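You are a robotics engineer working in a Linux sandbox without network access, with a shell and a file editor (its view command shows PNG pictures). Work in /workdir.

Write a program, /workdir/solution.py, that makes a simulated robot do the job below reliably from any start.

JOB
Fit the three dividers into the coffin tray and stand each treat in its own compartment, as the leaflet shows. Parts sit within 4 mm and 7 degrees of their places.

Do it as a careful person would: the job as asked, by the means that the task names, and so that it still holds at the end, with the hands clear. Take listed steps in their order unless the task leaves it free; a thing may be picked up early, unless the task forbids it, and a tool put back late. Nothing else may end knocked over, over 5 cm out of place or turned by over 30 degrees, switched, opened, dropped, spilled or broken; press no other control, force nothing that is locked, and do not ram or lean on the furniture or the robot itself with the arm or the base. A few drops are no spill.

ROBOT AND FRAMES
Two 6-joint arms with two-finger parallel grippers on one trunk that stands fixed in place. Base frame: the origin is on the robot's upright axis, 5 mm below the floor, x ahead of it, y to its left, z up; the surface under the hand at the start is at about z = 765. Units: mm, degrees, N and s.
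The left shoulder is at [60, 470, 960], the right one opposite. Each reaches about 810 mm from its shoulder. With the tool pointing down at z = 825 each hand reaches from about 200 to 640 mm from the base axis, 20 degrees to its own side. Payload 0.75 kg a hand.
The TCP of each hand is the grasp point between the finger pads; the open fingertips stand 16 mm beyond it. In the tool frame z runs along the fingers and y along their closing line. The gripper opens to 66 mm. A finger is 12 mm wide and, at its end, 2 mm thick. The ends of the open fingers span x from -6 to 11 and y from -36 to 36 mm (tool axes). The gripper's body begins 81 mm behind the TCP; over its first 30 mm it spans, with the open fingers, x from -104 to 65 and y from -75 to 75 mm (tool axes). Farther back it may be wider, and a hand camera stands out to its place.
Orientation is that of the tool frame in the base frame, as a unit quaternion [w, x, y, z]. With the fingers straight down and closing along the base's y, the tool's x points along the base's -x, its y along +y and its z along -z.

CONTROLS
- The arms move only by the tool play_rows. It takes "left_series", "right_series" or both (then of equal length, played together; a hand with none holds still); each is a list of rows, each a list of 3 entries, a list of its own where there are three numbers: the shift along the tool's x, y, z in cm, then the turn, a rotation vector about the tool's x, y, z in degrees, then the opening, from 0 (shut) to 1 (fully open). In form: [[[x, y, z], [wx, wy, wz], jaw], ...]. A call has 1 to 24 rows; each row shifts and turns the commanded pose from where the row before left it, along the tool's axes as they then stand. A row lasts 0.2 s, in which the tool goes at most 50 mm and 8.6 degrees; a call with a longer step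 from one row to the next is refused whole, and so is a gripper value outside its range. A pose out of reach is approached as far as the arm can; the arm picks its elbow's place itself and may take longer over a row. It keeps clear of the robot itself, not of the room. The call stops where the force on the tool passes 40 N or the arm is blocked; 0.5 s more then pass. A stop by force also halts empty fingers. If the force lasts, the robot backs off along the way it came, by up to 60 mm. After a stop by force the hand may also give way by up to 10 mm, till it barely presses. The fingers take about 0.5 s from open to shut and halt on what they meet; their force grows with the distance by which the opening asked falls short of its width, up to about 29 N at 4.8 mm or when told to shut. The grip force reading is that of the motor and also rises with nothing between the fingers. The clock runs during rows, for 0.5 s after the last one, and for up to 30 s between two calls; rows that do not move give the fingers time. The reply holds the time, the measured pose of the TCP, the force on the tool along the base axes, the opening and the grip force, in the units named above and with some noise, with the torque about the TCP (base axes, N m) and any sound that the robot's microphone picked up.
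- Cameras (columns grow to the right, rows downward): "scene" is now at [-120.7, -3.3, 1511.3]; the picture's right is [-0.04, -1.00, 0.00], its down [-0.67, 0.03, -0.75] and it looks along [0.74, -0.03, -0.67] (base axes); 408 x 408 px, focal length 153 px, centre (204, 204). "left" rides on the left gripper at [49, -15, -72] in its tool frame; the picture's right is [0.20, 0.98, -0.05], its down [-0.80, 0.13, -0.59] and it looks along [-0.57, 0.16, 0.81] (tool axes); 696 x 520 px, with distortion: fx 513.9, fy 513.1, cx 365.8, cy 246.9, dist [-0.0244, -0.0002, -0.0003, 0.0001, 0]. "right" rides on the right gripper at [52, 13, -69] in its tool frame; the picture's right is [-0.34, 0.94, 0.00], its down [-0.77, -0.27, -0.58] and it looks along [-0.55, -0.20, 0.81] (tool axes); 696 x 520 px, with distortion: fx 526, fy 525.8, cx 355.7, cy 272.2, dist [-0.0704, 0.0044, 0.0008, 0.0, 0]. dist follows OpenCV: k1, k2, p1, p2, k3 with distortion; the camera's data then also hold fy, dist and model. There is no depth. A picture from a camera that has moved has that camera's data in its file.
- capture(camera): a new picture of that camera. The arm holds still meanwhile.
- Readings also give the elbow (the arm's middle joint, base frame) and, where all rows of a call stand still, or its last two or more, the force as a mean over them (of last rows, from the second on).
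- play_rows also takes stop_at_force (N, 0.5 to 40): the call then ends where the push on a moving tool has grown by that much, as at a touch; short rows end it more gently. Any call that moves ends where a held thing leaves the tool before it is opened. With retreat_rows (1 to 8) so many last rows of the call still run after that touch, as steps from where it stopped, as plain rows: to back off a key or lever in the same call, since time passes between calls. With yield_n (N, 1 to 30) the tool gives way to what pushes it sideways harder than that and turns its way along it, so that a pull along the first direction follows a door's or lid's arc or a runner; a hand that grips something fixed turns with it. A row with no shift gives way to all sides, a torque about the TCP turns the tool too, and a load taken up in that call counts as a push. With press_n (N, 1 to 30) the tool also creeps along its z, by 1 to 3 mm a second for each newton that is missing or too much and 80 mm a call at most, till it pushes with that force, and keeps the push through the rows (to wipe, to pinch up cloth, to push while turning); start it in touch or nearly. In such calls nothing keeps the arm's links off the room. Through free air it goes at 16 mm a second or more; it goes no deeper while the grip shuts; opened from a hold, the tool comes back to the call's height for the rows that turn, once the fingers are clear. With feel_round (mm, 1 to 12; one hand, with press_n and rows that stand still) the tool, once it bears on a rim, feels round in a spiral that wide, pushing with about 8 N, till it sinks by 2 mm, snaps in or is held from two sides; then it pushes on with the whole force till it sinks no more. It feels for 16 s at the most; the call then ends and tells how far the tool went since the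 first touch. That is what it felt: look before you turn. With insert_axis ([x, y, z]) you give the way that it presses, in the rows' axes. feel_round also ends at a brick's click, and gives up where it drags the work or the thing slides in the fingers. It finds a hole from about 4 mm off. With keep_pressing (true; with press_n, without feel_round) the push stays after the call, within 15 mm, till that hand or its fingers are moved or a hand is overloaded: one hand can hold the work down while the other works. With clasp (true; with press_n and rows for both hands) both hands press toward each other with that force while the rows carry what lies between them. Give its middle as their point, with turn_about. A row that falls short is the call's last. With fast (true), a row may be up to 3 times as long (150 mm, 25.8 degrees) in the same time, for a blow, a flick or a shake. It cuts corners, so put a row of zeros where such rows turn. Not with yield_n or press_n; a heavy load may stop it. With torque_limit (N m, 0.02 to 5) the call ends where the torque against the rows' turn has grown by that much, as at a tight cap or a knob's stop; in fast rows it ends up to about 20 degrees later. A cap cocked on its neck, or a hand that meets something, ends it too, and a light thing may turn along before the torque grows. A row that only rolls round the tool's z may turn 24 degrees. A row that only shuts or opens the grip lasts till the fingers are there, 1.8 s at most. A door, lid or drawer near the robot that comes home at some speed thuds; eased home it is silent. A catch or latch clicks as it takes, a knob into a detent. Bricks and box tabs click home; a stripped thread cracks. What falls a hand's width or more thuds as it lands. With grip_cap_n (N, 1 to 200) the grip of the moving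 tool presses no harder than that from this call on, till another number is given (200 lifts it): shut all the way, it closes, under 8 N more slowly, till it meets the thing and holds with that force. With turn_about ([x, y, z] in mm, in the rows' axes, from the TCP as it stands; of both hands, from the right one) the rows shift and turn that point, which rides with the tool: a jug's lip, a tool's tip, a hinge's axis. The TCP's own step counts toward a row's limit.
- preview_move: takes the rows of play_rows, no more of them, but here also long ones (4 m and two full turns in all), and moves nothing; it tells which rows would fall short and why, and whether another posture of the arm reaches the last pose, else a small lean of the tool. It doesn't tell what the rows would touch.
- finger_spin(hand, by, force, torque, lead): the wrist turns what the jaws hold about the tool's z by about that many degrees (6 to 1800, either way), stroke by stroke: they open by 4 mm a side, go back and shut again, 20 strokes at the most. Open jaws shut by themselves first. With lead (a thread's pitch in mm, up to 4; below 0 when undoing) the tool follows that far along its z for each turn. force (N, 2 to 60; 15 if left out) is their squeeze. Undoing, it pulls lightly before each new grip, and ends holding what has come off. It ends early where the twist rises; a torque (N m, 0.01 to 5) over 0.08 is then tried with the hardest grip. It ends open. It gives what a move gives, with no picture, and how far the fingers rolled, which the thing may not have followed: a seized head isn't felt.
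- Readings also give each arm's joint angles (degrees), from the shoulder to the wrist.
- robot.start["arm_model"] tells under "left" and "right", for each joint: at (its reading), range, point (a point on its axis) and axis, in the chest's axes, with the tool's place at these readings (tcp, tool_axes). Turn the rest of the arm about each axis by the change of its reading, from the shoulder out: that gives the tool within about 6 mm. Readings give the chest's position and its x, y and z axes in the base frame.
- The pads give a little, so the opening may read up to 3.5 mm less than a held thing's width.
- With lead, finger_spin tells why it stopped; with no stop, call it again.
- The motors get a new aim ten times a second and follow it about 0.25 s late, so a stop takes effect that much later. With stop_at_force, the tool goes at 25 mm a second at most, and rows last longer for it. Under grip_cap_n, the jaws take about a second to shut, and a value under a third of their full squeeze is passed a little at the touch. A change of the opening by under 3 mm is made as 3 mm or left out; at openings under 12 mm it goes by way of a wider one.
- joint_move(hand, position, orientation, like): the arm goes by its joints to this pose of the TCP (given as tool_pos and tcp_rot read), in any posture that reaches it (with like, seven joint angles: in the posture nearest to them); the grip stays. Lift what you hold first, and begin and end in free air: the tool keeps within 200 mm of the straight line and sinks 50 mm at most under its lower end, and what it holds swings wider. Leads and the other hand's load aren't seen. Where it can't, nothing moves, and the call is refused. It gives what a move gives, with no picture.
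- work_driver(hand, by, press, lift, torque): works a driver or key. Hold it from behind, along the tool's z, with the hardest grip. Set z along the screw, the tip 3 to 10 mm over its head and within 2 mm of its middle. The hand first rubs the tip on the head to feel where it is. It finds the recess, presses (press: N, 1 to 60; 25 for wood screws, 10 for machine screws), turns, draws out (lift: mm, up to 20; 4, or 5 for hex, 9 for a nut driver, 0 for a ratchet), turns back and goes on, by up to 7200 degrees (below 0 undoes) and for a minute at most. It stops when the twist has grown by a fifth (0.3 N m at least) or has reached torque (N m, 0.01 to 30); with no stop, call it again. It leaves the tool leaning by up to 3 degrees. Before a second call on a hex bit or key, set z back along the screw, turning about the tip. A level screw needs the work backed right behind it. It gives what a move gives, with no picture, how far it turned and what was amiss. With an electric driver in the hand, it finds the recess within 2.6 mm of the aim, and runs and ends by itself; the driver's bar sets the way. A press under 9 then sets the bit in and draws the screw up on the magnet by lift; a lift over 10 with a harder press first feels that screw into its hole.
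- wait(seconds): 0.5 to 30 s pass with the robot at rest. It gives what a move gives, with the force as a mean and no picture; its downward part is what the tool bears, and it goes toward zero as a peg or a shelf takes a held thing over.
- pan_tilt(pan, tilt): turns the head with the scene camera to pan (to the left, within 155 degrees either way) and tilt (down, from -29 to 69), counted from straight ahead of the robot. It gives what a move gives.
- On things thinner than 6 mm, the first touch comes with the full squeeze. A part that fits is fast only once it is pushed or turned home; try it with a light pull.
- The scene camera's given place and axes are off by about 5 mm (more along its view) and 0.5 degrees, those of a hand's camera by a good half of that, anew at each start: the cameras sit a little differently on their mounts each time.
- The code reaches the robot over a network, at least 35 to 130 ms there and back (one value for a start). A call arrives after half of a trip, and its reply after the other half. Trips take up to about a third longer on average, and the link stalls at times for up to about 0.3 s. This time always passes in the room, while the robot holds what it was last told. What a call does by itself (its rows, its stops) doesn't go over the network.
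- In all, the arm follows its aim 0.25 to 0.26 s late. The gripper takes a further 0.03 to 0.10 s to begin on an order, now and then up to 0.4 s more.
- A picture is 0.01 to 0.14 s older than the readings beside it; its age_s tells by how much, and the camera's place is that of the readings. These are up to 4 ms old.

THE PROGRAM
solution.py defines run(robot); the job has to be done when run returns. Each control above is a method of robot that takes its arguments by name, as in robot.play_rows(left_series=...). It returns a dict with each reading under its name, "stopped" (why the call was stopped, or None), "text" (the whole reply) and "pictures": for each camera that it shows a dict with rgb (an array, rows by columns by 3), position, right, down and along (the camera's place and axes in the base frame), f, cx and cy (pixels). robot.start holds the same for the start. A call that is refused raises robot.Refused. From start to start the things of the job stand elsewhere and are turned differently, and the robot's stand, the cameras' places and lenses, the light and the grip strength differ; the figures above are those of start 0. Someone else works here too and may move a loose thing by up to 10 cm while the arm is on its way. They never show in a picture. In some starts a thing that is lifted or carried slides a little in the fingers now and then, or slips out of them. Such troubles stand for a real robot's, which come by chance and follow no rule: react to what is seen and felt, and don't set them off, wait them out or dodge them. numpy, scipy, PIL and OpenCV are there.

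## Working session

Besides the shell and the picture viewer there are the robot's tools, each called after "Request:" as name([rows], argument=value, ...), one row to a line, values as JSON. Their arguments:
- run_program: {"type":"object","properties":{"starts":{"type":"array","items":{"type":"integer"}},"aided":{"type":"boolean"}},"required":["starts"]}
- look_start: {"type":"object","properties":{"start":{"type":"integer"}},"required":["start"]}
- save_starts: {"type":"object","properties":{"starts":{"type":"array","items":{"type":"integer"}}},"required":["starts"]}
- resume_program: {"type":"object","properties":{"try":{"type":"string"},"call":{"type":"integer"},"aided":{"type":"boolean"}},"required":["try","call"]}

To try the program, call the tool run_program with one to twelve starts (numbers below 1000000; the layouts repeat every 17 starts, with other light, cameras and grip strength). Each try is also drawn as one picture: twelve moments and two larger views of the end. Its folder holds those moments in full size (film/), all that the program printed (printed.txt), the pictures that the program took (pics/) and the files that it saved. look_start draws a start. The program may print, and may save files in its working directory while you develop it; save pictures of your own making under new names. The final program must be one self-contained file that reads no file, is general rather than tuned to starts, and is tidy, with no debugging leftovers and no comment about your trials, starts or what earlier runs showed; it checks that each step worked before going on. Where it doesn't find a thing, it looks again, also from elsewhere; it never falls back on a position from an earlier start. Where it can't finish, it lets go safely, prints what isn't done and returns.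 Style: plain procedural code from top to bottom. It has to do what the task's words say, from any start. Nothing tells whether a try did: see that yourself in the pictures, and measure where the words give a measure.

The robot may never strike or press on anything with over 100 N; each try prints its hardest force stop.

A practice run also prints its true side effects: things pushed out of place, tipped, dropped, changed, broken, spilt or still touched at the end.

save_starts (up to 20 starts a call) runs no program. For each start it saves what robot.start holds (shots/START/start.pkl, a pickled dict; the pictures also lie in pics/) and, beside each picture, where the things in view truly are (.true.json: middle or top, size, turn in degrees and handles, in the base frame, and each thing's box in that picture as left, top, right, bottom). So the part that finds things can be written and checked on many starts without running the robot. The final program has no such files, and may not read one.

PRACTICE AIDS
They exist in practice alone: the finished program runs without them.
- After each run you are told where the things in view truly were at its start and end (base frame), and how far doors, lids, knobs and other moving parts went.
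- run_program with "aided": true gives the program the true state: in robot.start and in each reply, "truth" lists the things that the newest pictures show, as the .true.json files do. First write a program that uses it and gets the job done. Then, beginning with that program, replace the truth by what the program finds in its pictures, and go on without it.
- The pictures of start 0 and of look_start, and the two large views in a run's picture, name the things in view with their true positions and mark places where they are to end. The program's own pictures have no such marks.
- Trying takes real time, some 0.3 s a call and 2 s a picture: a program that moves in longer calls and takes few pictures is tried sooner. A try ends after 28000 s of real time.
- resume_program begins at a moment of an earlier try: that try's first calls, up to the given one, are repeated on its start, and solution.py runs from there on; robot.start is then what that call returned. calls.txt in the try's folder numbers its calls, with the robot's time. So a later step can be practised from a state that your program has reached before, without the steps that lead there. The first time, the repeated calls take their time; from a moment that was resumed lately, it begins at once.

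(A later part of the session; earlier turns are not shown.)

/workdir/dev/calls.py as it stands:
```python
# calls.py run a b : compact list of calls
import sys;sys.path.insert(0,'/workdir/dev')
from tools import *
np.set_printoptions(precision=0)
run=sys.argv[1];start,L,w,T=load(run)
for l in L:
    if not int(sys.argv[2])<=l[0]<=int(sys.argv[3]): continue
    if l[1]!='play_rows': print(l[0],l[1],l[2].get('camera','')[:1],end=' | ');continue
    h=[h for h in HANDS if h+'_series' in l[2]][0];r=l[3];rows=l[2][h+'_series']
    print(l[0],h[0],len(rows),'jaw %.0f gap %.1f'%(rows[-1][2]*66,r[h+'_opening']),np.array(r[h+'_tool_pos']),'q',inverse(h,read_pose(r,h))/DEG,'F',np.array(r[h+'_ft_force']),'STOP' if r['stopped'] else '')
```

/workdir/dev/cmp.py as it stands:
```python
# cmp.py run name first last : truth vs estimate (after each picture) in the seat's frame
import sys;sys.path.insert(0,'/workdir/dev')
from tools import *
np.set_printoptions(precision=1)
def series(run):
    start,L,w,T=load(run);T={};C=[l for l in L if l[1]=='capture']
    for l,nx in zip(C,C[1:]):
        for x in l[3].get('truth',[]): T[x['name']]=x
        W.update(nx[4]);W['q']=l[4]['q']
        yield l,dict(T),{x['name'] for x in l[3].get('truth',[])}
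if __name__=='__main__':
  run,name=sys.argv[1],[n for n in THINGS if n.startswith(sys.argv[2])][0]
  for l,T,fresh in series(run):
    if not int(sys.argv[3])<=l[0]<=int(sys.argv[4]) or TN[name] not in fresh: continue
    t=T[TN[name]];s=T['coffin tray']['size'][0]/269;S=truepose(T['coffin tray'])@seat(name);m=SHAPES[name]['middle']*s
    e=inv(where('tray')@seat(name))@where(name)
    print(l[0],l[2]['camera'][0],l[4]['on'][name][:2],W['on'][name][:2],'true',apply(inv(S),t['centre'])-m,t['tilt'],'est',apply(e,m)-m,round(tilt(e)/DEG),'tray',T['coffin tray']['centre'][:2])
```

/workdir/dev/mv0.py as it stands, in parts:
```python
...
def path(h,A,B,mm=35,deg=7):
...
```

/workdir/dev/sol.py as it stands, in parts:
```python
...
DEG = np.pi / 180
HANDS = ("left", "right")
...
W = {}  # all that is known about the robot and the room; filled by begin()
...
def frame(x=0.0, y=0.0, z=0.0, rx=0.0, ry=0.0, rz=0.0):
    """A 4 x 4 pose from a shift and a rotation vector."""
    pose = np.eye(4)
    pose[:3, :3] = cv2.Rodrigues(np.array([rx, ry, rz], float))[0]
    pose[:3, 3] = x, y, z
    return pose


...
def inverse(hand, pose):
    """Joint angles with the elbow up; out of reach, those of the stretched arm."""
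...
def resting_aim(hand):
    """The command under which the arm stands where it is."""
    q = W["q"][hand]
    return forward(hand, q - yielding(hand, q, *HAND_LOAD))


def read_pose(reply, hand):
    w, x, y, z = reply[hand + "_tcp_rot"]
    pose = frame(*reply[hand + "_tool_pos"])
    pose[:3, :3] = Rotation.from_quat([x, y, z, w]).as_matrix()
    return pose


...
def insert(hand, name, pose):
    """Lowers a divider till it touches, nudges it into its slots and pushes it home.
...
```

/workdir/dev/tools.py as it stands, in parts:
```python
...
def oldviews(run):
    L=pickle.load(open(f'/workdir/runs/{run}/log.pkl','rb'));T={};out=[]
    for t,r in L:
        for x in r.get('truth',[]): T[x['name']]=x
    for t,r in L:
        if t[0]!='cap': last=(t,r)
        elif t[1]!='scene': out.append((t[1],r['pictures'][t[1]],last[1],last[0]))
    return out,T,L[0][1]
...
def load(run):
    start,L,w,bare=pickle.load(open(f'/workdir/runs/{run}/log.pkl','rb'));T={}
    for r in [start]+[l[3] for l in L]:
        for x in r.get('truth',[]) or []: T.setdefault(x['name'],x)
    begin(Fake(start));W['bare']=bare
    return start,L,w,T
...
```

```bash
cd /workdir && cat > dev/lag.py <<'EOF'
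# lag.py run hand a b: aim - q per call
import sys;sys.path.insert(0,'/workdir/dev')
from tools import *
def lags(run):
    start,L,w,T=load(run);aim=dict(W['aim']);out=[]
    for l in L:
        if l[1]!='play_rows': continue
        h=[h for h in HANDS if h+'_series' in l[2]][0];r=l[3];rows=l[2][h+'_series'];a0=inverse(h,aim[h]);path=[a0]
        for s in rows: aim[h]=aim[h]@frame(*np.array(s[0])*10,*np.array(s[1])*DEG);path.append(inverse(h,aim[h]))
        q0=W['q'][h];q=W['q'][h]=inverse(h,read_pose(r,h))
        cut=bool(r['stopped'] or 'out of reach' in r['text'])
        out.append(dict(n=l[0],h=h,q=q,dq=q-q0,lag=inverse(h,aim[h])-inverse(h,resting_aim(h)),cut=cut,rows=len(rows),path=np.array(path),r=r))
        if cut: aim[h]=resting_aim(h)
    return out,w
if __name__=='__main__':
    out,w=lags(sys.argv[1])
    for o in out:
        if o['h'][0]==sys.argv[2] and int(sys.argv[3])<=o['n']<=int(sys.argv[4]) and abs(o['dq']).max()>.1*DEG: print(o['n'],o['rows'],'dq',(o['dq']/DEG).round(1),'lag',o['lag']/DEG,'CUT'*o['cut'])
    print({h:(w['play'][h]/DEG,w['sag'][h]/DEG) for h in HANDS})
EOF
python3 dev/lag.py 013_start44 l 148 236; python3 - <<'EOF'
import pickle
s,L,w,b=pickle.load(open('/workdir/runs/013_start44/log.pkl','rb'))
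print(L[159][3]['text'][:900])
s,L,w,b=pickle.load(open('/workdir/runs/013_start48/log.pkl','rb'))
print(L[60][3]['text'][:600])
EOF
```

```text
148 10 dq [-0.4  0.4  0.2 -0.1 -0.2 -0.3] lag [-0.81  1.36 -0.92 -0.07  0.92 -0.37] 
151 6 dq [ 0.1  0.5  0.9 -0.1 -1.1  0. ] lag [ 0.05  1.2  -0.42  0.5   0.39 -0.71] 
154 8 dq [-0.1  0.6  0.   0.4 -1.4 -0.8] lag [-0.28  3.06 -0.37  0.45 -0.19 -0.44] 
157 13 dq [-1.3  4.8 -6.2  3.7  5.1 -3.6] lag [-0.46  2.91 -0.85  0.22  1.22 -0.09] 
160 3 dq [ 0.1 -0.1  0.1 -0.1  0.3  0.1] lag [-0.51  3.   -0.98  0.33  0.91 -0.18] CUT
161 9 dq [-0.2 -3.3  3.9  0.4 -0.4 -0.5] lag [-0.04 -0.03 -7.41 -0.14  6.11  0.16] 
162 6 dq [-0.1 -2.6  3.4  0.4 -0.4 -0.4] lag [-0.07 -0.2  -7.04 -0.24  6.04  0.22] 
163 2 dq [-0.1 -0.4 -0.4 -0.  -0.  -0.1] lag [ 0.02  0.18 -6.65 -0.21  6.09  0.29] 
166 24 dq [ 41.5 -75.7  71.8   0.2   3.  136.1] lag [-0.68  0.54 -4.92 -0.11  4.83 -0.46] 
183 21 dq [-39.   27.3 -10.9 -33.1 -31.1  69.5] lag [ 0.19  0.1  -5.37  2.29  4.98 -2.97] 
184 2 dq [ 0.1  0.   0.  -0.2  0.1  0.3] lag [ 0.1   0.07 -5.37  2.51  4.91 -3.27] 
200 12 dq [-25.9  40.8 -56.3  36.8  21.9 -91.4] lag [ 0.31  1.78 -7.52 -0.27  6.    0.71] 
203 12 dq [ -1.7 -39.4  31.1  -2.    7.2  12.3] lag [ 0.83  0.69 -6.16 -0.4   5.39  1.59] 
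206 11 dq [ 27.5   1.8  27.2 -37.8 -33.5  83.4] lag [ 0.75 -0.51 -3.91  2.86  4.63 -3.69] 
209 17 dq [ -39.6   11.5  -25.1   54.4   16.9 -133.5] lag [ 0.81  0.2  -5.07 -1.13  4.38  2.6 ] 
212 9 dq [ 11.3  30.6 -33.1  -5.7   3.6   9.5] lag [ 1.18  0.93 -6.34 -1.2   5.34  2.38] 
215 7 dq [ 1.   7.6 -9.4  0.8  3.5 -7.1] lag [ 0.96  1.26 -6.76 -0.73  5.27  1.75] 
217 9 dq [-1.  -2.8  3.3  0.4  0.4 -1.2] lag [ 0.41 -0.56 -6.04 -0.86  5.11  2.29] 
218 6 dq [-1.2 -3.1  3.3  0.3 -0.  -1.5] lag [ 0.42 -0.87 -4.9  -0.94  4.86  2.21] 
220 24 dq [ 69.  -74.3  70.1 -14.2  10.7  60.7] lag [-0.83  0.31 -5.04 -0.3   4.98 -1.29] 
225 24 dq [-66.1  72.  -66.2   9.7 -16.5 -39.5] lag [ 0.55  0.72 -5.74 -0.7   4.88  1.68] 
228 5 dq [ 1.1  5.4 -5.2 -0.1 -0.5  0.9] lag [ 1.03  1.1  -6.5  -0.96  5.52  2.14] 
230 2 dq [ 0.1 -0.   0.1 -0.2 -0.1  0.3] lag [ 0.95  1.15 -6.59 -0.73  5.61  1.86] 
231 5 dq [ 0.   3.9 -2.2 -0.1 -1.7  0.4] lag [ 1.46  0.99 -5.49 -0.71  4.54  1.57] 
232 6 dq [ 0.7 -0.3  0.5 -0.1 -0.9 -0. ] lag [ 0.97  0.9  -6.1  -0.66  5.44  1.65] 
233 6 dq [-0.   0.6 -1.2 -0.   0.8  0.1] lag [ 1.02  0.69 -4.82 -0.59  4.63  1.53] 
234 9 dq [-0.3 -3.2  3.8 -0.1 -0.2 -0.2] lag [ 0.45 -1.13 -4.78 -0.83  4.86  1.6 ] 
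235 6 dq [-0.3 -3.7  5.2 -0.  -1.2 -0.8] lag [ 0.29 -1.3  -4.32 -0.85  5.15  1.73] 
236 2 dq [-0.1 -0.1  0.2  0.1  0.  -0.2] lag [ 0.39 -1.24 -4.49 -0.97  5.14  1.92] 
{'left': (array([0.29, 1.  , 0.03, 0.12, 1.  , 0.03]), array([ 0.56,  0.7 ,  0.7 ,  0.04, -0.7 ,  0.7 ])), 'right': (array([0.31, 0.74, 0.48, 0.13, 0.13, 0.1 ]), array([ 0.14,  0.23,  0.44,  0.05, -0.44,  0.22]))}
time: 252.3
left_tool_pos: [483.4, 95.5, 800.4]
left_tcp_rot: [-0.007, 0.721, -0.693, 0.002]
left_ft_force: [-3.6, 3.7, -0.7]
left_mean force: [-3.52, 2.91, 0.35]
left_torque: [-0.04, -0.04, 0.01]
left_opening: 17.1
left_finger_force: 0.0
left_joint angles: [41.8, 54.0, 0.0, 53.1, -0.8, 72.6, 134.2]
left_elbow: [267.0, 284.9, 1088.0]
left hand out of reach, approached as far as the arm can: row 1 (row 1: the arm can't take that pose from this posture; short by 0.0 mm and 3.0 degrees)
right_tool_pos: [316.0, 45.3, 939.8]
right_tcp_rot: [0.217, -0.154, 0.963, 0.047]
right_ft_force: [-1.5, -6.1, -0.1]
right_mean force: [-1.99, -6.81, -0.19]
right_torque: [-0.11, 0.05, 0.0]
right_opening: 66.1
right_finger_force: 0.1
right_joint angles: [70.0, 34.6, 0.0, 65.5, -21.2, 63.9, 58.5]
right_elbow: [135.0, -264.1, 1173.0]
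left joints allow a turn about the tool's z of: [310.0, -40.0]
chest position
time: 129.6
left_tool_pos: [517.3, 25.4, 832.1]
left_tcp_rot: [-0.131, 0.943, 0.016, 0.307]
left_ft_force: [-3.6, 5.2, 5.5]
left_torque: [-0.04, 0.13, -0.02]
left_opening: 4.2
left_finger_force: 32.3
left_joint angles: [55.4, 70.7, 0.0, 22.2, -38.7, 81.1, -118.7]
left_elbow: [232.0, 221.0, 1003.0]
left hand out of reach, approached as far as the arm can: row 5 (row 5: joint 2 at its end (1 is at the shoulder); short by 4.0 mm and 1.0 degrees)
right_tool_pos: [580.2, -121.8, 903.5]
right_tcp_rot: [-0.226, 0.729, -0.585, -0.275]
right_ft_force: [-5.5, -2.3, 1.4]
right_torque: [-0.07, 0.05, 0.01]
```

```bash
cd /workdir && cat > /tmp/t.py <<'EOF'
import sys;sys.path.insert(0,'/workdir/dev')
from lag import *
import re,os
np.set_printoptions(precision=1)
for run in sorted(os.listdir('runs')):
    if run<'009' or not os.path.exists(f'runs/{run}/log.pkl'): continue
    try: out,w=lags(run)
    except Exception as e: continue
    k=0
    for i,o in enumerate(out):
        if o['cut'] and k<5:
            k+=1
            nx=[p for p in out[i+1:] if p['h']==o['h'] and abs(p['dq']).max()>2*DEG and not p['cut']][:2]
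            t=[x for x in o['r']['text'].split('\n') if 'out of reach' in x]
            print(run[:3],run[9:],o['n'],o['rows'],str(o['r']['stopped'])[:60],[re.sub(r'.*can: ','',x)[:150] for x in t],nx and nx[-1]['lag']/DEG)
EOF
python3 /tmp/t.py | cut -c1-260; grep -l stop_at_force dev/*.py; grep -h -o "[^;]*commanded[^;]*" -r runs/00[3-6]*/*.txt | sort | uniq -c | head
```

```text
011 2 57 10 None ['row 4 (row 4: joint 2 at its end (1 is at the shoulder); short by 5.0 mm and 1.0 degrees)'] [ 0.2  0.8 -1.1  0.3  0.7 -0.1]
011 2 58 21 None ['row 2 (row 2: joint 2 at its end (1 is at the shoulder); short by 4.0 mm and 0.0 degrees)'] [ 0.2  0.8 -1.1  0.3  0.7 -0.1]
011 2 61 13 None ['row 1 (row 1: joint 2 at its end (1 is at the shoulder); short by 8.0 mm and 1.0 degrees)'] [ 0.2  0.8 -1.1  0.3  0.7 -0.1]
011 2 64 13 None ['row 1 (row 1: joint 2 at its end (1 is at the shoulder); short by 8.0 mm and 1.0 degrees)'] [ 0.2  0.8 -1.1  0.3  0.7 -0.1]
011 2 65 24 None ['row 1 (row 1: joint 2 at its end (1 is at the shoulder); short by 7.0 mm and 1.0 degrees)'] [ 0.2  0.8 -1.1  0.3  0.7 -0.1]
012 34 222 24 stopped in row 4 (left hand): the held thing left the tool;  [] [-0.1 -0.7 -0.7 -0.1  0.2 -0.1]
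012 34 240 24 None ["row 10 (row 10: the arm would meet the robot's body; short by 8.0 mm and 3.0 degrees)"] [-0.5 -0.1 -0.2  1.   0.3 -1. ]
012 34 274 24 None ["row 7 (row 7: the arm would meet the robot's body; short by 7.0 mm and 3.0 degrees)"] [ 0.9  0.7 -1.   0.2 -0.   0.5]
012 34 277 13 None ["row 1 (row 1: the arm would meet the robot's body; short by 8.0 mm and 2.0 degrees)"] [ 0.9  0.7 -1.   0.2 -0.   0.5]
012 34 280 24 None ["row 1 (row 1: the arm would meet the robot's body; short by 11.0 mm and 2.0 degrees)"] [ 0.9  0.7 -1.   0.2 -0.   0.5]
012 35 319 6 None ['row 3 (row 3: the arm would meet the other arm; short by 5.0 mm and 0.0 degrees)'] [-0.   1.2  0.6 -0.5 -0.3  1.2]
012 35 323 20 None ['row 1 (row 1: the arm would meet the other arm; short by 27.0 mm and 2.0 degrees)'] [-0.   1.2  0.6 -0.5 -0.3  1.2]
012 35 324 20 None ['row 1 (row 1: the arm would meet the other arm; short by 25.0 mm and 2.0 degrees)'] [-0.   1.2  0.6 -0.5 -0.3  1.2]
012 35 699 6 None ['row 4 (row 4: the arm would meet the other arm; short by 4.0 mm and 0.0 degrees)'] [ 1.4  0.2 -0.1 -1.3  1.3  2.5]
012 36 481 4 None ['row 3 (row 3: joint 2 at its end (1 is at the shoulder); short by 4.0 mm and 1.0 degrees)'] [ 0.1 -1.4  0.3 -0.3  0.1  0.3]
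012 39 191 6 None ['row 5 (row 5: the arm would meet the other arm; short by 4.0 mm and 0.0 degrees)'] [ 0.5  1.6 -0.6  0.5  0.1 -1. ]
013 40 539 5 stopped in row 5 (right hand): the held thing left the tool; [] [-0.2 -0.7 -0.8 -0.1  0.7  0.1]
013 44 160 3 None ["row 1 (row 1: the arm can't take that pose from this posture; short by 0.0 mm and 3.0 degrees)"] [-0.1 -0.2 -7.  -0.2  6.   0.2]
013 48 61 6 None ['row 5 (row 5: joint 2 at its end (1 is at the shoulder); short by 4.0 mm and 1.0 degrees)'] [-0.2 -0.  -0.4  0.1  0.4 -0.2]
013 48 118 6 stopped in row 6 (left hand): the force on the tool passed i [] [-0.   1.1 -0.7  0.2 -0.2 -0.2]
013 48 208 5 None ['row 4 (row 4: joint 2 at its end (1 is at the shoulder); short by 5.0 mm and 0.0 degrees)'] [ 0.1 -1.4 -0.  -0.1  0.2 -0.2]
013 48 281 6 None ['row 3 (row 3: joint 2 at its end (1 is at the shoulder); short by 8.0 mm and 1.0 degrees)'] [-0.4 -2.3  0.3  1.3  1.2  0.7]
```

```bash
cd /workdir; cat > /tmp/t.py <<'EOF'
import sys;sys.path.insert(0,'/workdir/dev')
from lag import *
A=[]
for s in (41,42,43,45,46,47,50):
    out,w=lags('013_start%d'%s)
    A+=[o['lag']/DEG for o in out if abs(o['dq']).max()>8*DEG and o['rows']<24]
print(len(A));print(np.percentile(A,[0,1,50,99,100],axis=0))
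EOF
python3 /tmp/t.py; python3 dev/cmp.py 013_start46 lon 60 135 | cut -c1-100;  grep lon runs/013_start46/notes.txt | head -12;  grep lon runs/013_start40/notes.txt | head -20 | paste -sd'|'
```

```text
622
[[-1.21 -1.53 -1.97 -2.29 -2.59 -1.76]
 [-0.82 -1.16 -1.43 -1.17 -0.97 -1.2 ]
 [-0.01  0.21  0.13 -0.01 -0.1  -0.01]
 [ 0.97  1.23  1.48  0.82  0.79  1.32]
 [ 1.15  3.52  4.94  1.22  1.17  2.55]]
63 r le le true [-0.6 -0.8 43.1] 0 est [-0.  -1.1 42.8] 0 tray [533.0, 10.0]
64 l le le true [-0.6 -0.9 43.1] 0 est [ 0.1 -1.2 43.2] 1 tray [533.0, 10.0]
66 r le le true [-0.9  0.1 31.1] 9 est [-0.2 -1.  31.3] 10 tray [533.0, 10.0]
67 l le le true [-0.9  0.1 31.1] 10 est [-0.3 -0.7 31.3] 10 tray [533.0, 10.0]
70 r le le true [ 0.4 -0.6 24.1] 10 est [ 0.6 -0.6 24.3] 10 tray [533.0, 10.0]
71 l le le true [ 0.4 -0.6 24.1] 10 est [ 0.5 -0.6 24.5] 10 tray [533.0, 10.0]
73 r le le true [-0.3 -2.1 20.1] 10 est [-0.8 -5.7 20. ] 10 tray [532.0, 7.0]
74 l le le true [-0.3 -2.1 20.1] 10 est [-0.6 -2.3 19.9] 10 tray [532.0, 7.0]
77 r le le true [-1.2  0.8  5.1] 0 est [-1.8  0.6  5.2] 1 tray [532.0, 7.0]
78 l le le true [-1.2  0.8  5.1] 0 est [-0.5  0.3  5.2] 0 tray [532.0, 7.0]
80 r le le true [0.1 0.1 0.1] 0 est [-0.3  0.5 -0.1] 0 tray [531.0, 8.0]
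81 l le tr true [0.1 0.1 0.1] 0 est [-4.7  1.5 -0. ] 0 tray [531.0, 8.0]
86 r tr tr true [0.1 0.1 0.1] 0 est [-4.7  1.5 -0. ] 0 tray [531.0, 8.0]
87 l tr tr true [0.1 0.1 0.1] 0 est [-3.7  0.3 -0.3] 1 tray [531.0, 8.0]
91 l tr tr true [0.1 0.1 0.1] 0 est [-3.6  0.3 -0.3] 1 tray [531.0, 8.0]
95 l tr tr true [0.1 0.1 0.1] 0 est [-3.6  0.2 -0.3] 0 tray [531.0, 8.0]
97 l tr le true [0.1 0.1 0.1] 0 est [-14.1  -0.9  31.7] 0 tray [531.0, 8.0]
105 r le le true [ 0.8  1.3 39.1] 1 est [-2.4  0.6 38.6] 1 tray [532.0, 7.0]
106 l le le true [ 0.8  1.3 39.1] 1 est [ 1.6  0.3 38.7] 1 tray [532.0, 7.0]
108 r le le true [ 0.1  0.1 32.1] 10 est [ 0.2 -0.5 30.8] 10 tray [532.0, 7.0]
109 l le le true [ 0.1  0.1 32.1] 10 est [-0.1 -0.6 30.9] 10 tray [532.0, 7.0]
112 r le le true [-0.6 -1.1 24.1] 10 est [-0.  -1.  24.1] 10 tray [532.0, 7.0]
113 l le le true [-0.6 -1.1 24.1] 10 est [ 0.5 -1.1 24.1] 10 tray [532.0, 7.0]
115 r le le true [-0.3 -2.1 21.1] 10 est [-0.  -5.3 20.4] 10 tray [531.0, 5.0]
116 l le le true [-0.3 -2.1 21.1] 10 est [-0.4 -2.6 20.3] 10 tray [531.0, 5.0]
119 r le le true [-0.2  0.8  9.1] 0 est [-1.5  0.2  8.1] 0 tray [531.0, 5.0]
120 l le le true [-0.2  0.8  9.1] 0 est [-0.7 -0.3  8.8] 0 tray [531.0, 5.0]
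122 r le le true [-0.2  0.8  0.1] 0 est [-0.4  0.1  0.1] 0 tray [531.0, 5.0]
123 l le tr true [-0.2  0.8  0.1] 0 est [-6.2  3.2  0. ] 0 tray [531.0, 5.0]
128 r tr tr true [-0.2  0.8  0.1] 0 est [-6.2  3.2  0. ] 0 tray [531.0, 5.0]
129 l tr tr true [-0.2  0.8  0.1] 0 est [-5.2  0.2 -0.1] 0 tray [531.0, 5.0]
134 l tr tr true [-0.2  0.8  0.1] 0 est [-5.2  0.2 -0.2] 0 tray [531.0, 5.0]
#50 lon 0.7 l (180, 20, 24) tray
#71 lon [-0.5] [-1.6 -2.4] [25.3 24.2]
#74 lon [0.4] [-0.  -1.3] [20.5 19.8]
#78 lon [0.5] [-0.2 -1.3] [5.2 5.4]
#81 lon [0.2] [-0.4 -0.7] [-0.  -0.6]
#91 lon 0.7 l (0, -25, 16) tray
#113 lon [-0.4] [-1.  -1.2] [24.9 23.9]
#116 lon [0.5] [ 0.  -0.8] [20.4 20.6]
#120 lon [0.9] [0.2 0.5] [8.2 9.1]
#123 lon [0.9] [0.4 0.1] [ 0.1 -0.2]
#134 lon 0.7 l (0, -25, 16) tray
#157 lon [-0.7] [-0.5 -1.5] [24.9 23.9]
#34 lon 1.6 l (0, -30, 24) tray|#58 lon [0.7] [-2.3 -2.5] [25.3 25.1]|#61 lon [-1.1] [ 0.5 -0.4] [25.1 24.2]|#64 lon [0.5] [-0.3 -0.9] [20.8 20.5]|#68 lon [1.] [-0.2 -0.7] [7.8 8.8]|#71 lon [0.6] [-0.3 -1.2] [-0.3 -0.9]|#82 lon 0.7 l (0, -25, 16) tray|#105 lon [-1.1] [-1.2 -2. ] [25.4 24.8]|#108 lon [0.8] [-0.3 -0.9] [21.  21.5]|#112 lon [0.4] [-0.3 -0.4] [9.1 9.5]|#115 lon [-0.6] [ 0.3 -0.3] [-0.3 -0.6]|#126 lon 0.7 l (0, -25, 16) tray|#148 lon [-1.3] [-2.5 -2.5] [25.4 24.6]|#151 lon [0.2] [-0.4 -1.2] [21.  20.6]|#155 lon [1.] [-0.5 -0.5] [9.  8.9]|#158 lon [-0.6] [-0.1 -0.3] [-0.1 -0.7]|#164 lon misfit 0.24
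```

```bash
cd /workdir; paste -sd'|' runs/013_start48/notes.txt | cut -c1-900; python3 dev/calls.py 013_start48 108 122; echo; paste -sd'|' runs/013_start47/notes.txt | cut -c1-1500; grep -vE '\[' runs/013_start47/notes.txt | paste -sd'|'
```

```text
#35 lon 3.5 l (0, -35, 40) tray|#46 pick gap 4.2|#79 lon [5.] [-5.3 -4.3] [ 9.5 26.9]|#90 lon [4.2] [-4.1 -1.4] [10.9 26.5]|#101 lon [0.6] [-2.4 -1.6] [20.1 25.9]|#104 lon [0.4] [-1.4 -0.2] [20.4 25.7]|#107 lon [0.1] [-1.5 -0.2] [20.1 20.5]|#111 lon [0.1] [-1.8  0.7] [3.8 4.8]|#114 lon [-1.3] [-0.7 -0.4] [6.4 3.3]|#117 lon [-1.3] [-1.5 -0.9] [6.6 3.6]|#132 lon 7.5 l (180, 40, 32) tray|#141 lon 7.7 l (180, 40, 32) tray|#150 lon 7.7 l (180, 40, 24) tray|#159 lon 7.6 l (180, 40, 24) tray|#168 lon 7.5 l (180, 40, 32) tray|#177 lon 7.5 l (180, 40, 32) tray|#186 lon 7.5 l (180, 40, 24) tray|#197 pick gap 4.2|#226 lon [10.1] [-8.8 -6.9] [ 0.  26.5]|#237 lon [4.8] [-2.6 -1.3] [ 9. 26.]|#248 lon [5.2] [-0.1 -0.1] [18.  23.9]|#259 lon [-0.6] [-5.   1.8] [25.7 25.4]|#270 lon [-1.5] [-3.2 -1.8] [24.8 21. ]|#273 lon [-1.5] [-1.5 -1.8] [20.6 18.7]|#277 lon [-0.6] [-1.5 -0.8] [7.1 7.4]|#280 lon [-0.9] 
108 l 24 jaw 0 gap 4.2 [525.  20. 810.] q [-58.  61.  56.  69.  56.  81.] F [ 1. -4.  1.] 
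109 l 4 jaw 0 gap 4.2 [526.  20. 809.] q [-58.  61.  57.  69.  56.  80.] F [ 3. -6.  0.] 
110 capture r | 111 capture l | 112 l 6 jaw 0 gap 4.2 [526.  20. 810.] q [-58.  61.  59.  72.  55.  77.] F [-0. -3. 14.] 
113 capture r | 114 capture l | 115 l 7 jaw 0 gap 4.2 [528.  20. 810.] q [-58.  61.  57.  72.  55.  78.] F [-9. 11. 28.] 
116 capture r | 117 capture l | 118 l 6 jaw 0 gap 4.2 [528.  19. 810.] q [-58.  61.  57.  72.  55.  78.] F [ 2. -2.  0.] STOP
119 l 10 jaw 0 gap 4.2 [528.  21. 853.] q [-58.  56.  58.  70.  57.  83.] F [ 3. -5. -3.] 
120 l 6 jaw 0 gap 4.2 [528.  21. 853.] q [-58.  56.  58.  70.  57.  83.] F [ 3. -5. -3.] 
121 l 10 jaw 0 gap 4.2 [529.  22. 832.] q [-58.  59.  58.  72.  57.  81.] F [-5.  4.  4.] 
122 l 3 jaw 19 gap 19.2 [529.  22. 828.] q [-58.  59.  58.  72.  57.  81.] F [-4.  6.  3.] 

#45 lon 0.8 l (180, -20, -16) tray|#54 pick gap 4.2|#72 lon [-0.6] [-0.2  0.5] [31.9 32.1]|#75 lon [2.3] [-4.2 -5.8] [41.9 44.3]|#86 lon [0.5] [ 0.8 -0.3] [25.4 25.2]|#89 lon [-2.] [-4.6 -5.1] [41.2 42.1]|#100 lon [0.2] [3.2 2.5] [25.7 25.9]|#103 lon [-1.] [-5.  -6.8] [36.8 38.2]|#114 lon [0.5] [1.8 0.5] [25.6 25.3]|#117 lon [-3.1] [-6.2 -7.4] [40.1 40.5]|#128 lon [-0.7] [1.9 0.5] [25.3 21.2]|#131 lon [0.7] [ 0.5 -0.4] [22.6 25. ]|#134 lon [-4.6] [-9.7 -9.1] [52.6 55.8]|#145 lon [0.6] [-1.1 -0.3] [50.7 52.2]|#156 lon [0.9] [ 0.8 -0.5] [32.1 32.7]|#159 lon [-1.9] [-4.1 -6.4] [34.7 36.6]|#177 lon [0.7] [-0.4 -1.3] [39.2 41.4]|#188 lon [-0.4] [ 0.9 -1.4] [35.  35.5]|#199 lon [0.7] [ 0.3 -0.6] [35. 36.]|#210 lon [2.] [-1.4 -1.5] [41.7 43.9]|#221 lon [0.7] [ 0.2 -0.5] [37.9 38.9]|#232 lon [1.4] [-1.9 -2.3] [44.  45.5]|#243 lon [2.5] [-3.6 -4.8] [46.1 48.7]|#254 lon [2.2] [-1.7 -2.6] [39.7 41.6]|#265 lon [1.2] [-0.4 -1. ] [38.8 40. ]|#276 lon [1.7] [-0.6 -2.2] [40.1 41.6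]|#287 lon [1.4] [-0.3 -2.1] [38.2 39.5]|#298 lon [1.4] [ 2.7 -0.1] [30.8 31.4]|#301 lon [-4.3] [-5.9 -8.3] [39.9 41.9]|#312 lon [1.9] [-0.4 -2. ] [38.8 40.4]|#330 lon [2.] [-2.9 -2.2] [32.  36.4]|#341 lon [2.] [-2.1 -2.5] [26.2 26.3]|#352 lon [1.3] [0.8 0.7] [25.3 25.6]|#355 lon [-3.7] [-6.2 -7.1] [26.2 26.2]|#366 lon [1.3] [-0.9  0.1] [26.2 25.5]|#377 lon [2.1] [-3.4 -4.2] [26.2 26.3]|#388 lon [1.5] [ 0.1 -0.9] [22.8 26.5]|#399 lon [0.6] [ 0.3 -0.2] [26.1 26.2]|#402 lon [-0.3] [ 0.3 -0.6] [23.6 24.1]|#405 lon [-0.
#45 lon 0.8 l (180, -20, -16) tray|#54 pick gap 4.2|#465 lon 0.9 l (180, -20, -24) tray|#477 pick gap 4.2|#509 lon misfit 0.21|#514 sho 4.8 l (180, 5, 16) table|#525 pick gap 4.2|#548 sho 1.2 r (180, -30, -24) tray|#558 pick gap 4.2|#607 sho misfit 0.28|#613 mid 1.3 l (180, -25, 16) tray|#622 pick gap 4.2|#683 mid 0.9 l (180, -15, -32) tray|#693 pick gap 4.2|#721 mid misfit 0.11|#725 gho 4.0 r (90, -5, 0) table|#737 pick gap 31.5|#760 gho 0.2 l (60, 15, 0) tray|#769 pick gap 31.2|#793 gho misfit 0.28|#797 mar 4.6 r (15, 25, 0) table|#806 pick gap 29.3|#832 mar 0.1 l (75, -10, 0) tray|#843 pick gap 30.0|#864 mar misfit 0.19|#869 cup 8.7 r (240, -5, 0) table|#879 pick gap 35.0|#905 cup 4.9 l (210, 30, 0) tray|#918 pick gap 35.3|#945 cup misfit 0.51|#949 bro 1.2 r (30, 30, 0) tray|#959 pick gap 32.7|#983 bro misfit 0.29|#987 pum 1.1 r (60, 25, 0) tray|#996 pick gap 36.9|#1017 pum misfit 0.32
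```

```bash
cd /workdir && python3 dev/lag.py 013_start47 l 55 90 | cut -c1-120; python3 dev/calls.py 013_start47 56 75 | cut -c1-130;  python3 dev/cmp.py 013_start47 lon 60 90 | cut -c1-100; python3 dev/lag.py 013_start48 l 62 90 | cut -c1-120; python3 dev/cmp.py 013_start48 lon 66 120 | cut -c1-100
```

```text
55 24 dq [-6.6 -2.3 -7.4  9.   0.3 47.3] lag [-0.31  0.2  -0.01  0.07 -0.44  0.57] 
56 24 dq [ -9.6   6.7 -11.2  14.  -14.6  73.3] lag [-0.32  0.51 -0.46 -0.03  0.1   0.74] 
57 6 dq [-0.2  1.4  1.4  0.4 -3.1  0.9] lag [ 0.    0.5   0.59  0.17 -0.23 -0.47] 
62 10 dq [ -1.6  14.4 -25.2   3.1  18.7   5. ] lag [-0.16  0.06  0.36 -0.03 -0.07  0.42] 
63 2 dq [ 0.2 -0.3  0.7 -0.1 -0.4  0.2] lag [ 0.32  0.32 -0.9  -0.22  0.86  0.53] 
66 2 dq [ 0.1  1.1 -2.2  0.1  1.2  0.1] lag [-0.02  1.29 -1.4  -0.1   0.45  0.78] 
67 2 dq [-0.1  0.3  0.3  0.1 -0.7  0.1] lag [ 0.01  1.2  -1.89 -0.28  1.14  0.73] 
68 2 dq [ 0.1  0.6 -5.2 -0.3  2.9  1.1] lag [-0.03  0.74  3.28 -0.11 -1.57 -0.36] 
69 5 dq [-0.1 -0.9  5.  -0.1 -2.9 -1.3] lag [ 0.03  1.52 -1.28 -0.01  0.99  0.1 ] 
70 6 dq [ 0.   0.2 -0.7 -0.1  0.3 -0.2] lag [ 0.02  1.28  0.65  0.05 -0.24 -0.02] 
73 10 dq [ 0.  -0.  -1.7  0.3 -0.2  1. ] lag [-0.37  5.27 -5.46  0.05  2.63  1.14] 
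76 4 dq [ 0.1 -0.1  0.7 -0.1  1.1  0.3] lag [ 0.01  4.43 -6.27  0.26  3.05  1.12] 
77 3 dq [-0.  -0.3  0.3  0.   0.2 -0.1] lag [ 0.03  5.02 -6.69  0.23  3.19  1.47] 
80 4 dq [ 0.   0.5 -2.   0.1  0.5  0.5] lag [ 0.05  3.84 -2.67  0.16  1.64  0.56] 
81 4 dq [-0.  -0.1  0.5  0.1  0.2 -0.7] lag [ 0.05  3.75 -2.75 -0.03  1.25  0.58] 
82 4 dq [ 0.  -0.1 -1.1  0.1  0.6  0.6] lag [ 0.05  3.64 -1.19 -0.19  0.57  0.56] 
83 5 dq [-0.   0.2 -2.2 -0.2  0.8  0.1] lag [ 0.06  3.26  1.24 -0.07 -0.83  0.09] 
84 16 dq [-0.1 -0.4  7.3  0.3 -4.8 -1.6] lag [ 0.18  3.31 -3.74 -0.35  2.22  0.99] 
87 10 dq [-0.3  0.2 -3.4 -0.   1.8  0.4] lag [-0.4   4.25 -2.58  0.03  1.03  0.37] 
90 3 dq [ 0.2 -0.6  4.1  0.5 -1.5 -0.3] lag [ 0.48  2.64 -3.97 -0.02  2.35  1.06] 
{'left': (array([0.28, 0.51, 0.04, 0.03, 0.06, 0.04]), array([ 0.22, -0.1 ,  0.7 ,  0.36, -0.53, -0.46])), 'right': (arr
56 l 24 jaw 0 gap 4.2 [507.  58. 874.] q [-48.  51.  46.  18.  72. 108.] F [-6.  7. -0.] 
57 l 6 jaw 0 gap 4.2 [508.  55. 854.] q [-48.  53.  48.  18.  69. 109.] F [ 1. -0.  1.] 
58 r 23 jaw 66 gap 66.1 [ 513. -118.  953.] q [ 29.  37.  59.  26.  73. -68.] F [-7. -4. -1.] 
59 r 2 jaw 66 gap 66.1 [ 513. -118.  953.] q [ 29.  37.  59.  26.  73. -68.] F [-7. -4. -1.] 
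60 capture r | 61 capture l | 62 l 10 jaw 0 gap 4.2 [507.  51. 839.] q [-50.  67.  22.  22.  88. 114.] F [-2. -0.  0.] 
63 l 2 jaw 0 gap 4.2 [508.  52. 839.] q [-50.  67.  23.  22.  88. 114.] F [ 2. -2. -0.] 
64 capture r | 65 capture l | 66 l 2 jaw 0 gap 4.2 [509.  53. 838.] q [-50.  68.  21.  22.  89. 114.] F [-3.  5.  2.] 
67 l 2 jaw 0 gap 4.2 [510.  52. 834.] q [-50.  68.  21.  22.  88. 114.] F [-0.  1.  1.] 
68 l 2 jaw 0 gap 4.2 [512.  49. 855.] q [-50.  69.  16.  21.  91. 115.] F [-3.  3.  4.] 
69 l 5 jaw 0 gap 4.2 [509.  51. 838.] q [-50.  68.  21.  21.  88. 114.] F [-0. -0.  2.] 
70 l 6 jaw 0 gap 4.2 [510.  50. 839.] q [-50.  68.  20.  21.  88. 114.] F [-3.  4.  3.] 
71 capture r | 72 capture l | 73 l 10 jaw 0 gap 4.2 [514.  46. 849.] q [-50.  68.  19.  22.  88. 115.] F [-10.  13.   4.] 
74 capture r | 75 capture l | 
60 r le le true [ 2.1 -1.3 44.3] 0 est [ 0.3 -1.7 45.5] 0 tray [544.0, 13.0]
61 l le le true [ 2.1 -1.3 44.3] 0 est [ 1.5 -1.8 45.5] 0 tray [544.0, 13.0]
64 r le le true [-0.5  0.5 31.3] 9 est [ 0.8 -1.7 32.1] 10 tray [544.0, 13.0]
65 l le le true [-0.5  0.5 31.3] 9 est [-0.3 -0.7 32. ] 10 tray [544.0, 13.0]
71 r le le true [-0.1 -1.7 31.3] 9 est [ 0.8 -3.3 32. ] 9 tray [544.0, 13.0]
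72 l le le true [-0.1 -1.7 31.3] 9 est [-0.6 -2.4 32.7] 9 tray [544.0, 13.0]
74 r le le true [ 2.7 -6.7 43.3] 7 est [ 2.8 -7.8 42.7] 8 tray [544.0, 13.0]
75 l le le true [ 2.7 -6.7 43.3] 7 est [ 2.4 -7.3 42.2] 8 tray [544.0, 13.0]
78 r le le true [-0.5  0.5 42.3] 9 est [-0.7 -0.5 40.2] 10 tray [544.0, 13.0]
79 l le le true [-0.5  0.4 42.3] 9 est [ 0.  -1.1 39.7] 10 tray [544.0, 13.0]
85 r le le true [ 0.9 -2.  25.3] 9 est [ 0.4 -2.3 25.1] 10 tray [544.0, 13.0]
86 l le le true [ 0.9 -2.  24.3] 9 est [ 0.7 -2.4 25.2] 10 tray [544.0, 13.0]
88 r le le true [-1.5 -6.6 41.3] 8 est [-0.8 -8.  40.7] 8 tray [544.0, 13.0]
89 l le le true [-1.5 -6.6 41.3] 8 est [-1.8 -7.7 41.6] 8 tray [544.0, 13.0]
62 5 dq [ 0.  -1.3  2.3 -1.   1.   1. ] lag [-0.19 -1.1  -1.19  0.39  0.72  0.59] 
63 6 dq [-0.  -0.1  0.2  0.  -0.1 -0.1] lag [-0.18 -0.98 -1.43  0.38  0.81  0.67] 
64 9 dq [  1.6 -10.4  19.8  -0.8 -17.   -9.9] lag [-0.21 -0.02 -0.4   0.12  0.36 -0.19] 
69 9 dq [ -1.6  10.7 -20.2   2.   14.7   8.9] lag [-0.36  2.52 -4.59 -0.01  2.37  1.79] 
70 3 dq [-0.   1.4 -2.8 -0.1  1.6  1. ] lag [-0.1   2.8  -4.79 -0.19  2.31  1.76] 
73 2 dq [ 0.  -0.8  2.1  0.4 -1.3 -0.5] lag [-0.1   4.35 -7.44 -0.23  3.45  2.18] 
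74 2 dq [ 0.   0.1 -0.3 -0.   0.1  0.1] lag [-0.1   4.35 -7.36 -0.35  3.39  2.18] 
76 2 dq [-0.   0.2 -0.2  0.2  0.1 -0. ] lag [-0.07  4.39 -7.52 -0.63  3.46  2.29] 
77 9 dq [ 0.  -1.3  2.9  0.4 -1.7 -0.9] lag [-0.07  5.83 -9.69 -1.05  4.46  2.62] 
80 7 dq [-1.4 -4.2 10.5  6.7 -5.8 -7.5] lag [-0.21 -0.53 -0.76  0.11  0.31  0.23] 
81 3 dq [ 0.1  0.2 -0.5 -0.5  0.1  0.4] lag [ 0.16 -0.37 -1.55  0.59  0.5   0.3 ] 
84 3 dq [-0.3  0.1  0.5  1.5 -0.4 -1.4] lag [-0.21  0.19 -0.04  0.34 -0.13 -0.23] 
85 2 dq [ 0.  -0.1  0.3 -0.2 -0.3 -0.1] lag [ 0.15 -0.66 -0.78  0.58  0.07 -0.16] 
86 2 dq [-0.   0.1 -0.2  0.1 -0.2 -0.2] lag [ 0.06 -0.35 -1.25  0.55  0.29  0.02] 
87 2 dq [ 0.  -0.1  0.2 -0.1 -0.   0. ] lag [ 0.04 -0.64 -1.4   0.68  0.9   0.49] 
88 6 dq [-0.1  1.  -1.3  0.7  0.4  0. ] lag [ 0.06  0.54 -0.03  0.2  -0.35 -0.38] 
{'left': (array([0.34, 0.83, 0.37, 0.03, 0.2 , 0.09]), array([ 0.45,  0.2 ,  0.7 ,  0.1 , -0.7 , -0.56])), 'right': (arr
67 r le le true [-3.   2.3 27.4] 2 est [-1.2  3.1 27.6] 2 tray [575.0, -23.0]
68 l le le true [-3.   2.3 27.4] 2 est [-1.2  2.5 27.1] 2 tray [575.0, -23.0]
71 r le le true [-3.1  1.3 24.4] 10 est [-2.1  1.6 24.8] 11 tray [574.0, -23.0]
72 l le le true [-3.1  1.3 24.4] 10 est [-2.8  2.  24.6] 11 tray [574.0, -23.0]
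78 r le le true [-3.1  1.3 18.4] 12 est [-1.6  1.9 21.3] 11 tray [574.0, -23.0]
79 l le le true [-3.1  1.3 18.4] 12 est [-2.1  1.7 18.3] 13 tray [574.0, -23.0]
82 r le le true [-3.1  1.3 22.4] 10 est [-2.9  1.1 23.9] 11 tray [574.0, -23.0]
83 l le le true [-3.1  1.3 22.4] 10 est [-2.6  1.  23.6] 11 tray [574.0, -23.0]
89 r le le true [-3.4 -0.7 18.4] 11 est [ 0.  -1.5 22.7] 10 tray [576.0, -23.0]
90 l le le true [-3.4 -0.7 18.4] 11 est [-2.2 -0.5 18.7] 12 tray [576.0, -23.0]
93 r le le true [-3.4 -0.7 24.4] 10 est [-2.7 -0.6 24.7] 11 tray [576.0, -23.0]
94 l le le true [-3.4 -0.7 24.4] 10 est [-2.7 -0.4 24.6] 11 tray [576.0, -23.0]
100 r le le true [-0.4 -1.1 23.4] 10 est [ 1.4 -0.8 24.6] 10 tray [577.0, -23.0]
101 l le le true [-0.4 -1.1 23.4] 10 est [ 0.3 -1.4 23.2] 10 tray [577.0, -23.0]
103 r le le true [ 0.4 -2.2 22.4] 10 est [ 2.1 -3.9 24.8] 10 tray [578.0, -24.0]
104 l le le true [ 0.4 -2.2 22.4] 10 est [ 0.1 -2.  22.9] 10 tray [578.0, -24.0]
106 r le le true [ 0.4 -2.2 20.4] 9 est [ 2.  -4.7 20.5] 10 tray [580.0, -26.0]
107 l le le true [ 0.4 -2.2 20.4] 9 est [ 0.  -2.1 20.3] 10 tray [580.0, -26.0]
110 r le le true [-0.2 -0.2  4.4] 0 est [-0.9  1.6  5. ] 1 tray [579.0, -24.0]
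111 l le le true [-0.2 -0.2  4.4] 0 est [ 0.1 -0.1  4.5] 1 tray [579.0, -24.0]
113 r le le true [-0.2 -0.2  5.4] 1 est [ 1.3 -0.4  5.8] 1 tray [579.0, -24.0]
114 l le le true [-0.2 -0.2  5.4] 1 est [0.8 0.5 5.3] 1 tray [579.0, -24.0]
116 r le le true [-0.2 -0.2  6.4] 1 est [ 2.3 -0.1  5.8] 1 tray [580.0, -25.0]
117 l le ta true [-0.2 -0.2  6.4] 1 est [ 2.8  3.3 -9.7] 0 tray [580.0, -25.0]
```

```bash
cd /workdir; python3 dev/cmp.py 013_start49 mid 205 345 | cut -c1-100 | awk 'NR<12 || NR%3==0'; python3 dev/show.py 013_start49 mid 1 3 213 222 223 226r 229r 232r
```

```text
205 r le le true [-168.5  -31.2   30.2] 4 est [ -66.8 -124.    37.3] 0 tray [424.0, -216.0]
206 l le le true [-168.5  -31.2   30.2] 4 est [ -65.1 -124.9   33.3] 4 tray [424.0, -216.0]
211 r le le true [-169.   -33.1    9.2] 13 est [ -66.9 -125.7    7.4] 0 tray [425.0, -216.0]
212 l le ta true [-169.   -33.1    9.2] 13 est [ -72.4 -129.5   -9.4] 0 tray [425.0, -216.0]
222 r ta ta true [-168.   -33.4    9.2] 13 est [ -72.4 -129.5   -9.4] 0 tray [425.0, -216.0]
223 l ta ta true [-168.   -33.4    9.2] 13 est [ -70.5 -126.2   -8.6] 2 tray [425.0, -216.0]
227 r ta ta true [-168.   -33.4    9.2] 13 est [ -70.5 -126.2   -8.6] 2 tray [425.0, -216.0]
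230 r ta ta true [-168.   -33.4    9.2] 13 est [ -70.5 -126.2   -8.6] 2 tray [425.0, -216.0]
233 r ta ta true [-168.   -33.4    9.2] 13 est [ -70.5 -126.2   -8.6] 2 tray [425.0, -216.0]
236 r ta ta true [-168.   -33.4    9.2] 13 est [ -70.5 -126.2   -8.6] 2 tray [425.0, -216.0]
239 r ta ta true [-168.   -33.4    9.2] 13 est [ -70.5 -126.2   -8.6] 2 tray [425.0, -216.0]
242 r ta ta true [-168.   -33.4    9.2] 13 est [ -70.5 -126.2   -8.6] 2 tray [425.0, -216.0]
254 l ta ta true [-168.   -33.4    9.2] 13 est [ -70.5 -126.2   -8.6] 2 tray [425.0, -216.0]
263 l ta ta true [-168.   -33.4    9.2] 13 est [ -70.5 -126.2   -8.6] 2 tray [425.0, -216.0]
277 l ta ta true [-168.   -33.4    9.2] 13 est [-102.6 -124.    -7.4] 1 tray [425.0, -216.0]
286 l ta ta true [-168.   -33.4    9.2] 13 est [-102.6 -124.    -7.4] 1 tray [425.0, -216.0]
297 l ta ta true [-168.   -33.4    9.2] 13 est [-102.6 -124.    -7.4] 1 tray [425.0, -216.0]
307 l ta ta true [-168.   -33.4    9.2] 13 est [-102.6 -124.    -7.4] 1 tray [425.0, -216.0]
316 l ta ta true [-168.   -33.4    9.2] 13 est [-102.6 -124.    -7.4] 1 tray [425.0, -216.0]
325 r ta ri true [-168.   -33.4    9.2] 13 est [-104.7 -124.4   27.4] 0 tray [425.0, -216.0]
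343 l ri ri true [ 258.2 -163.3  216.2] 19 est [ 377.  -202.   199.8] 6 tray [425.0, -216.0]
```

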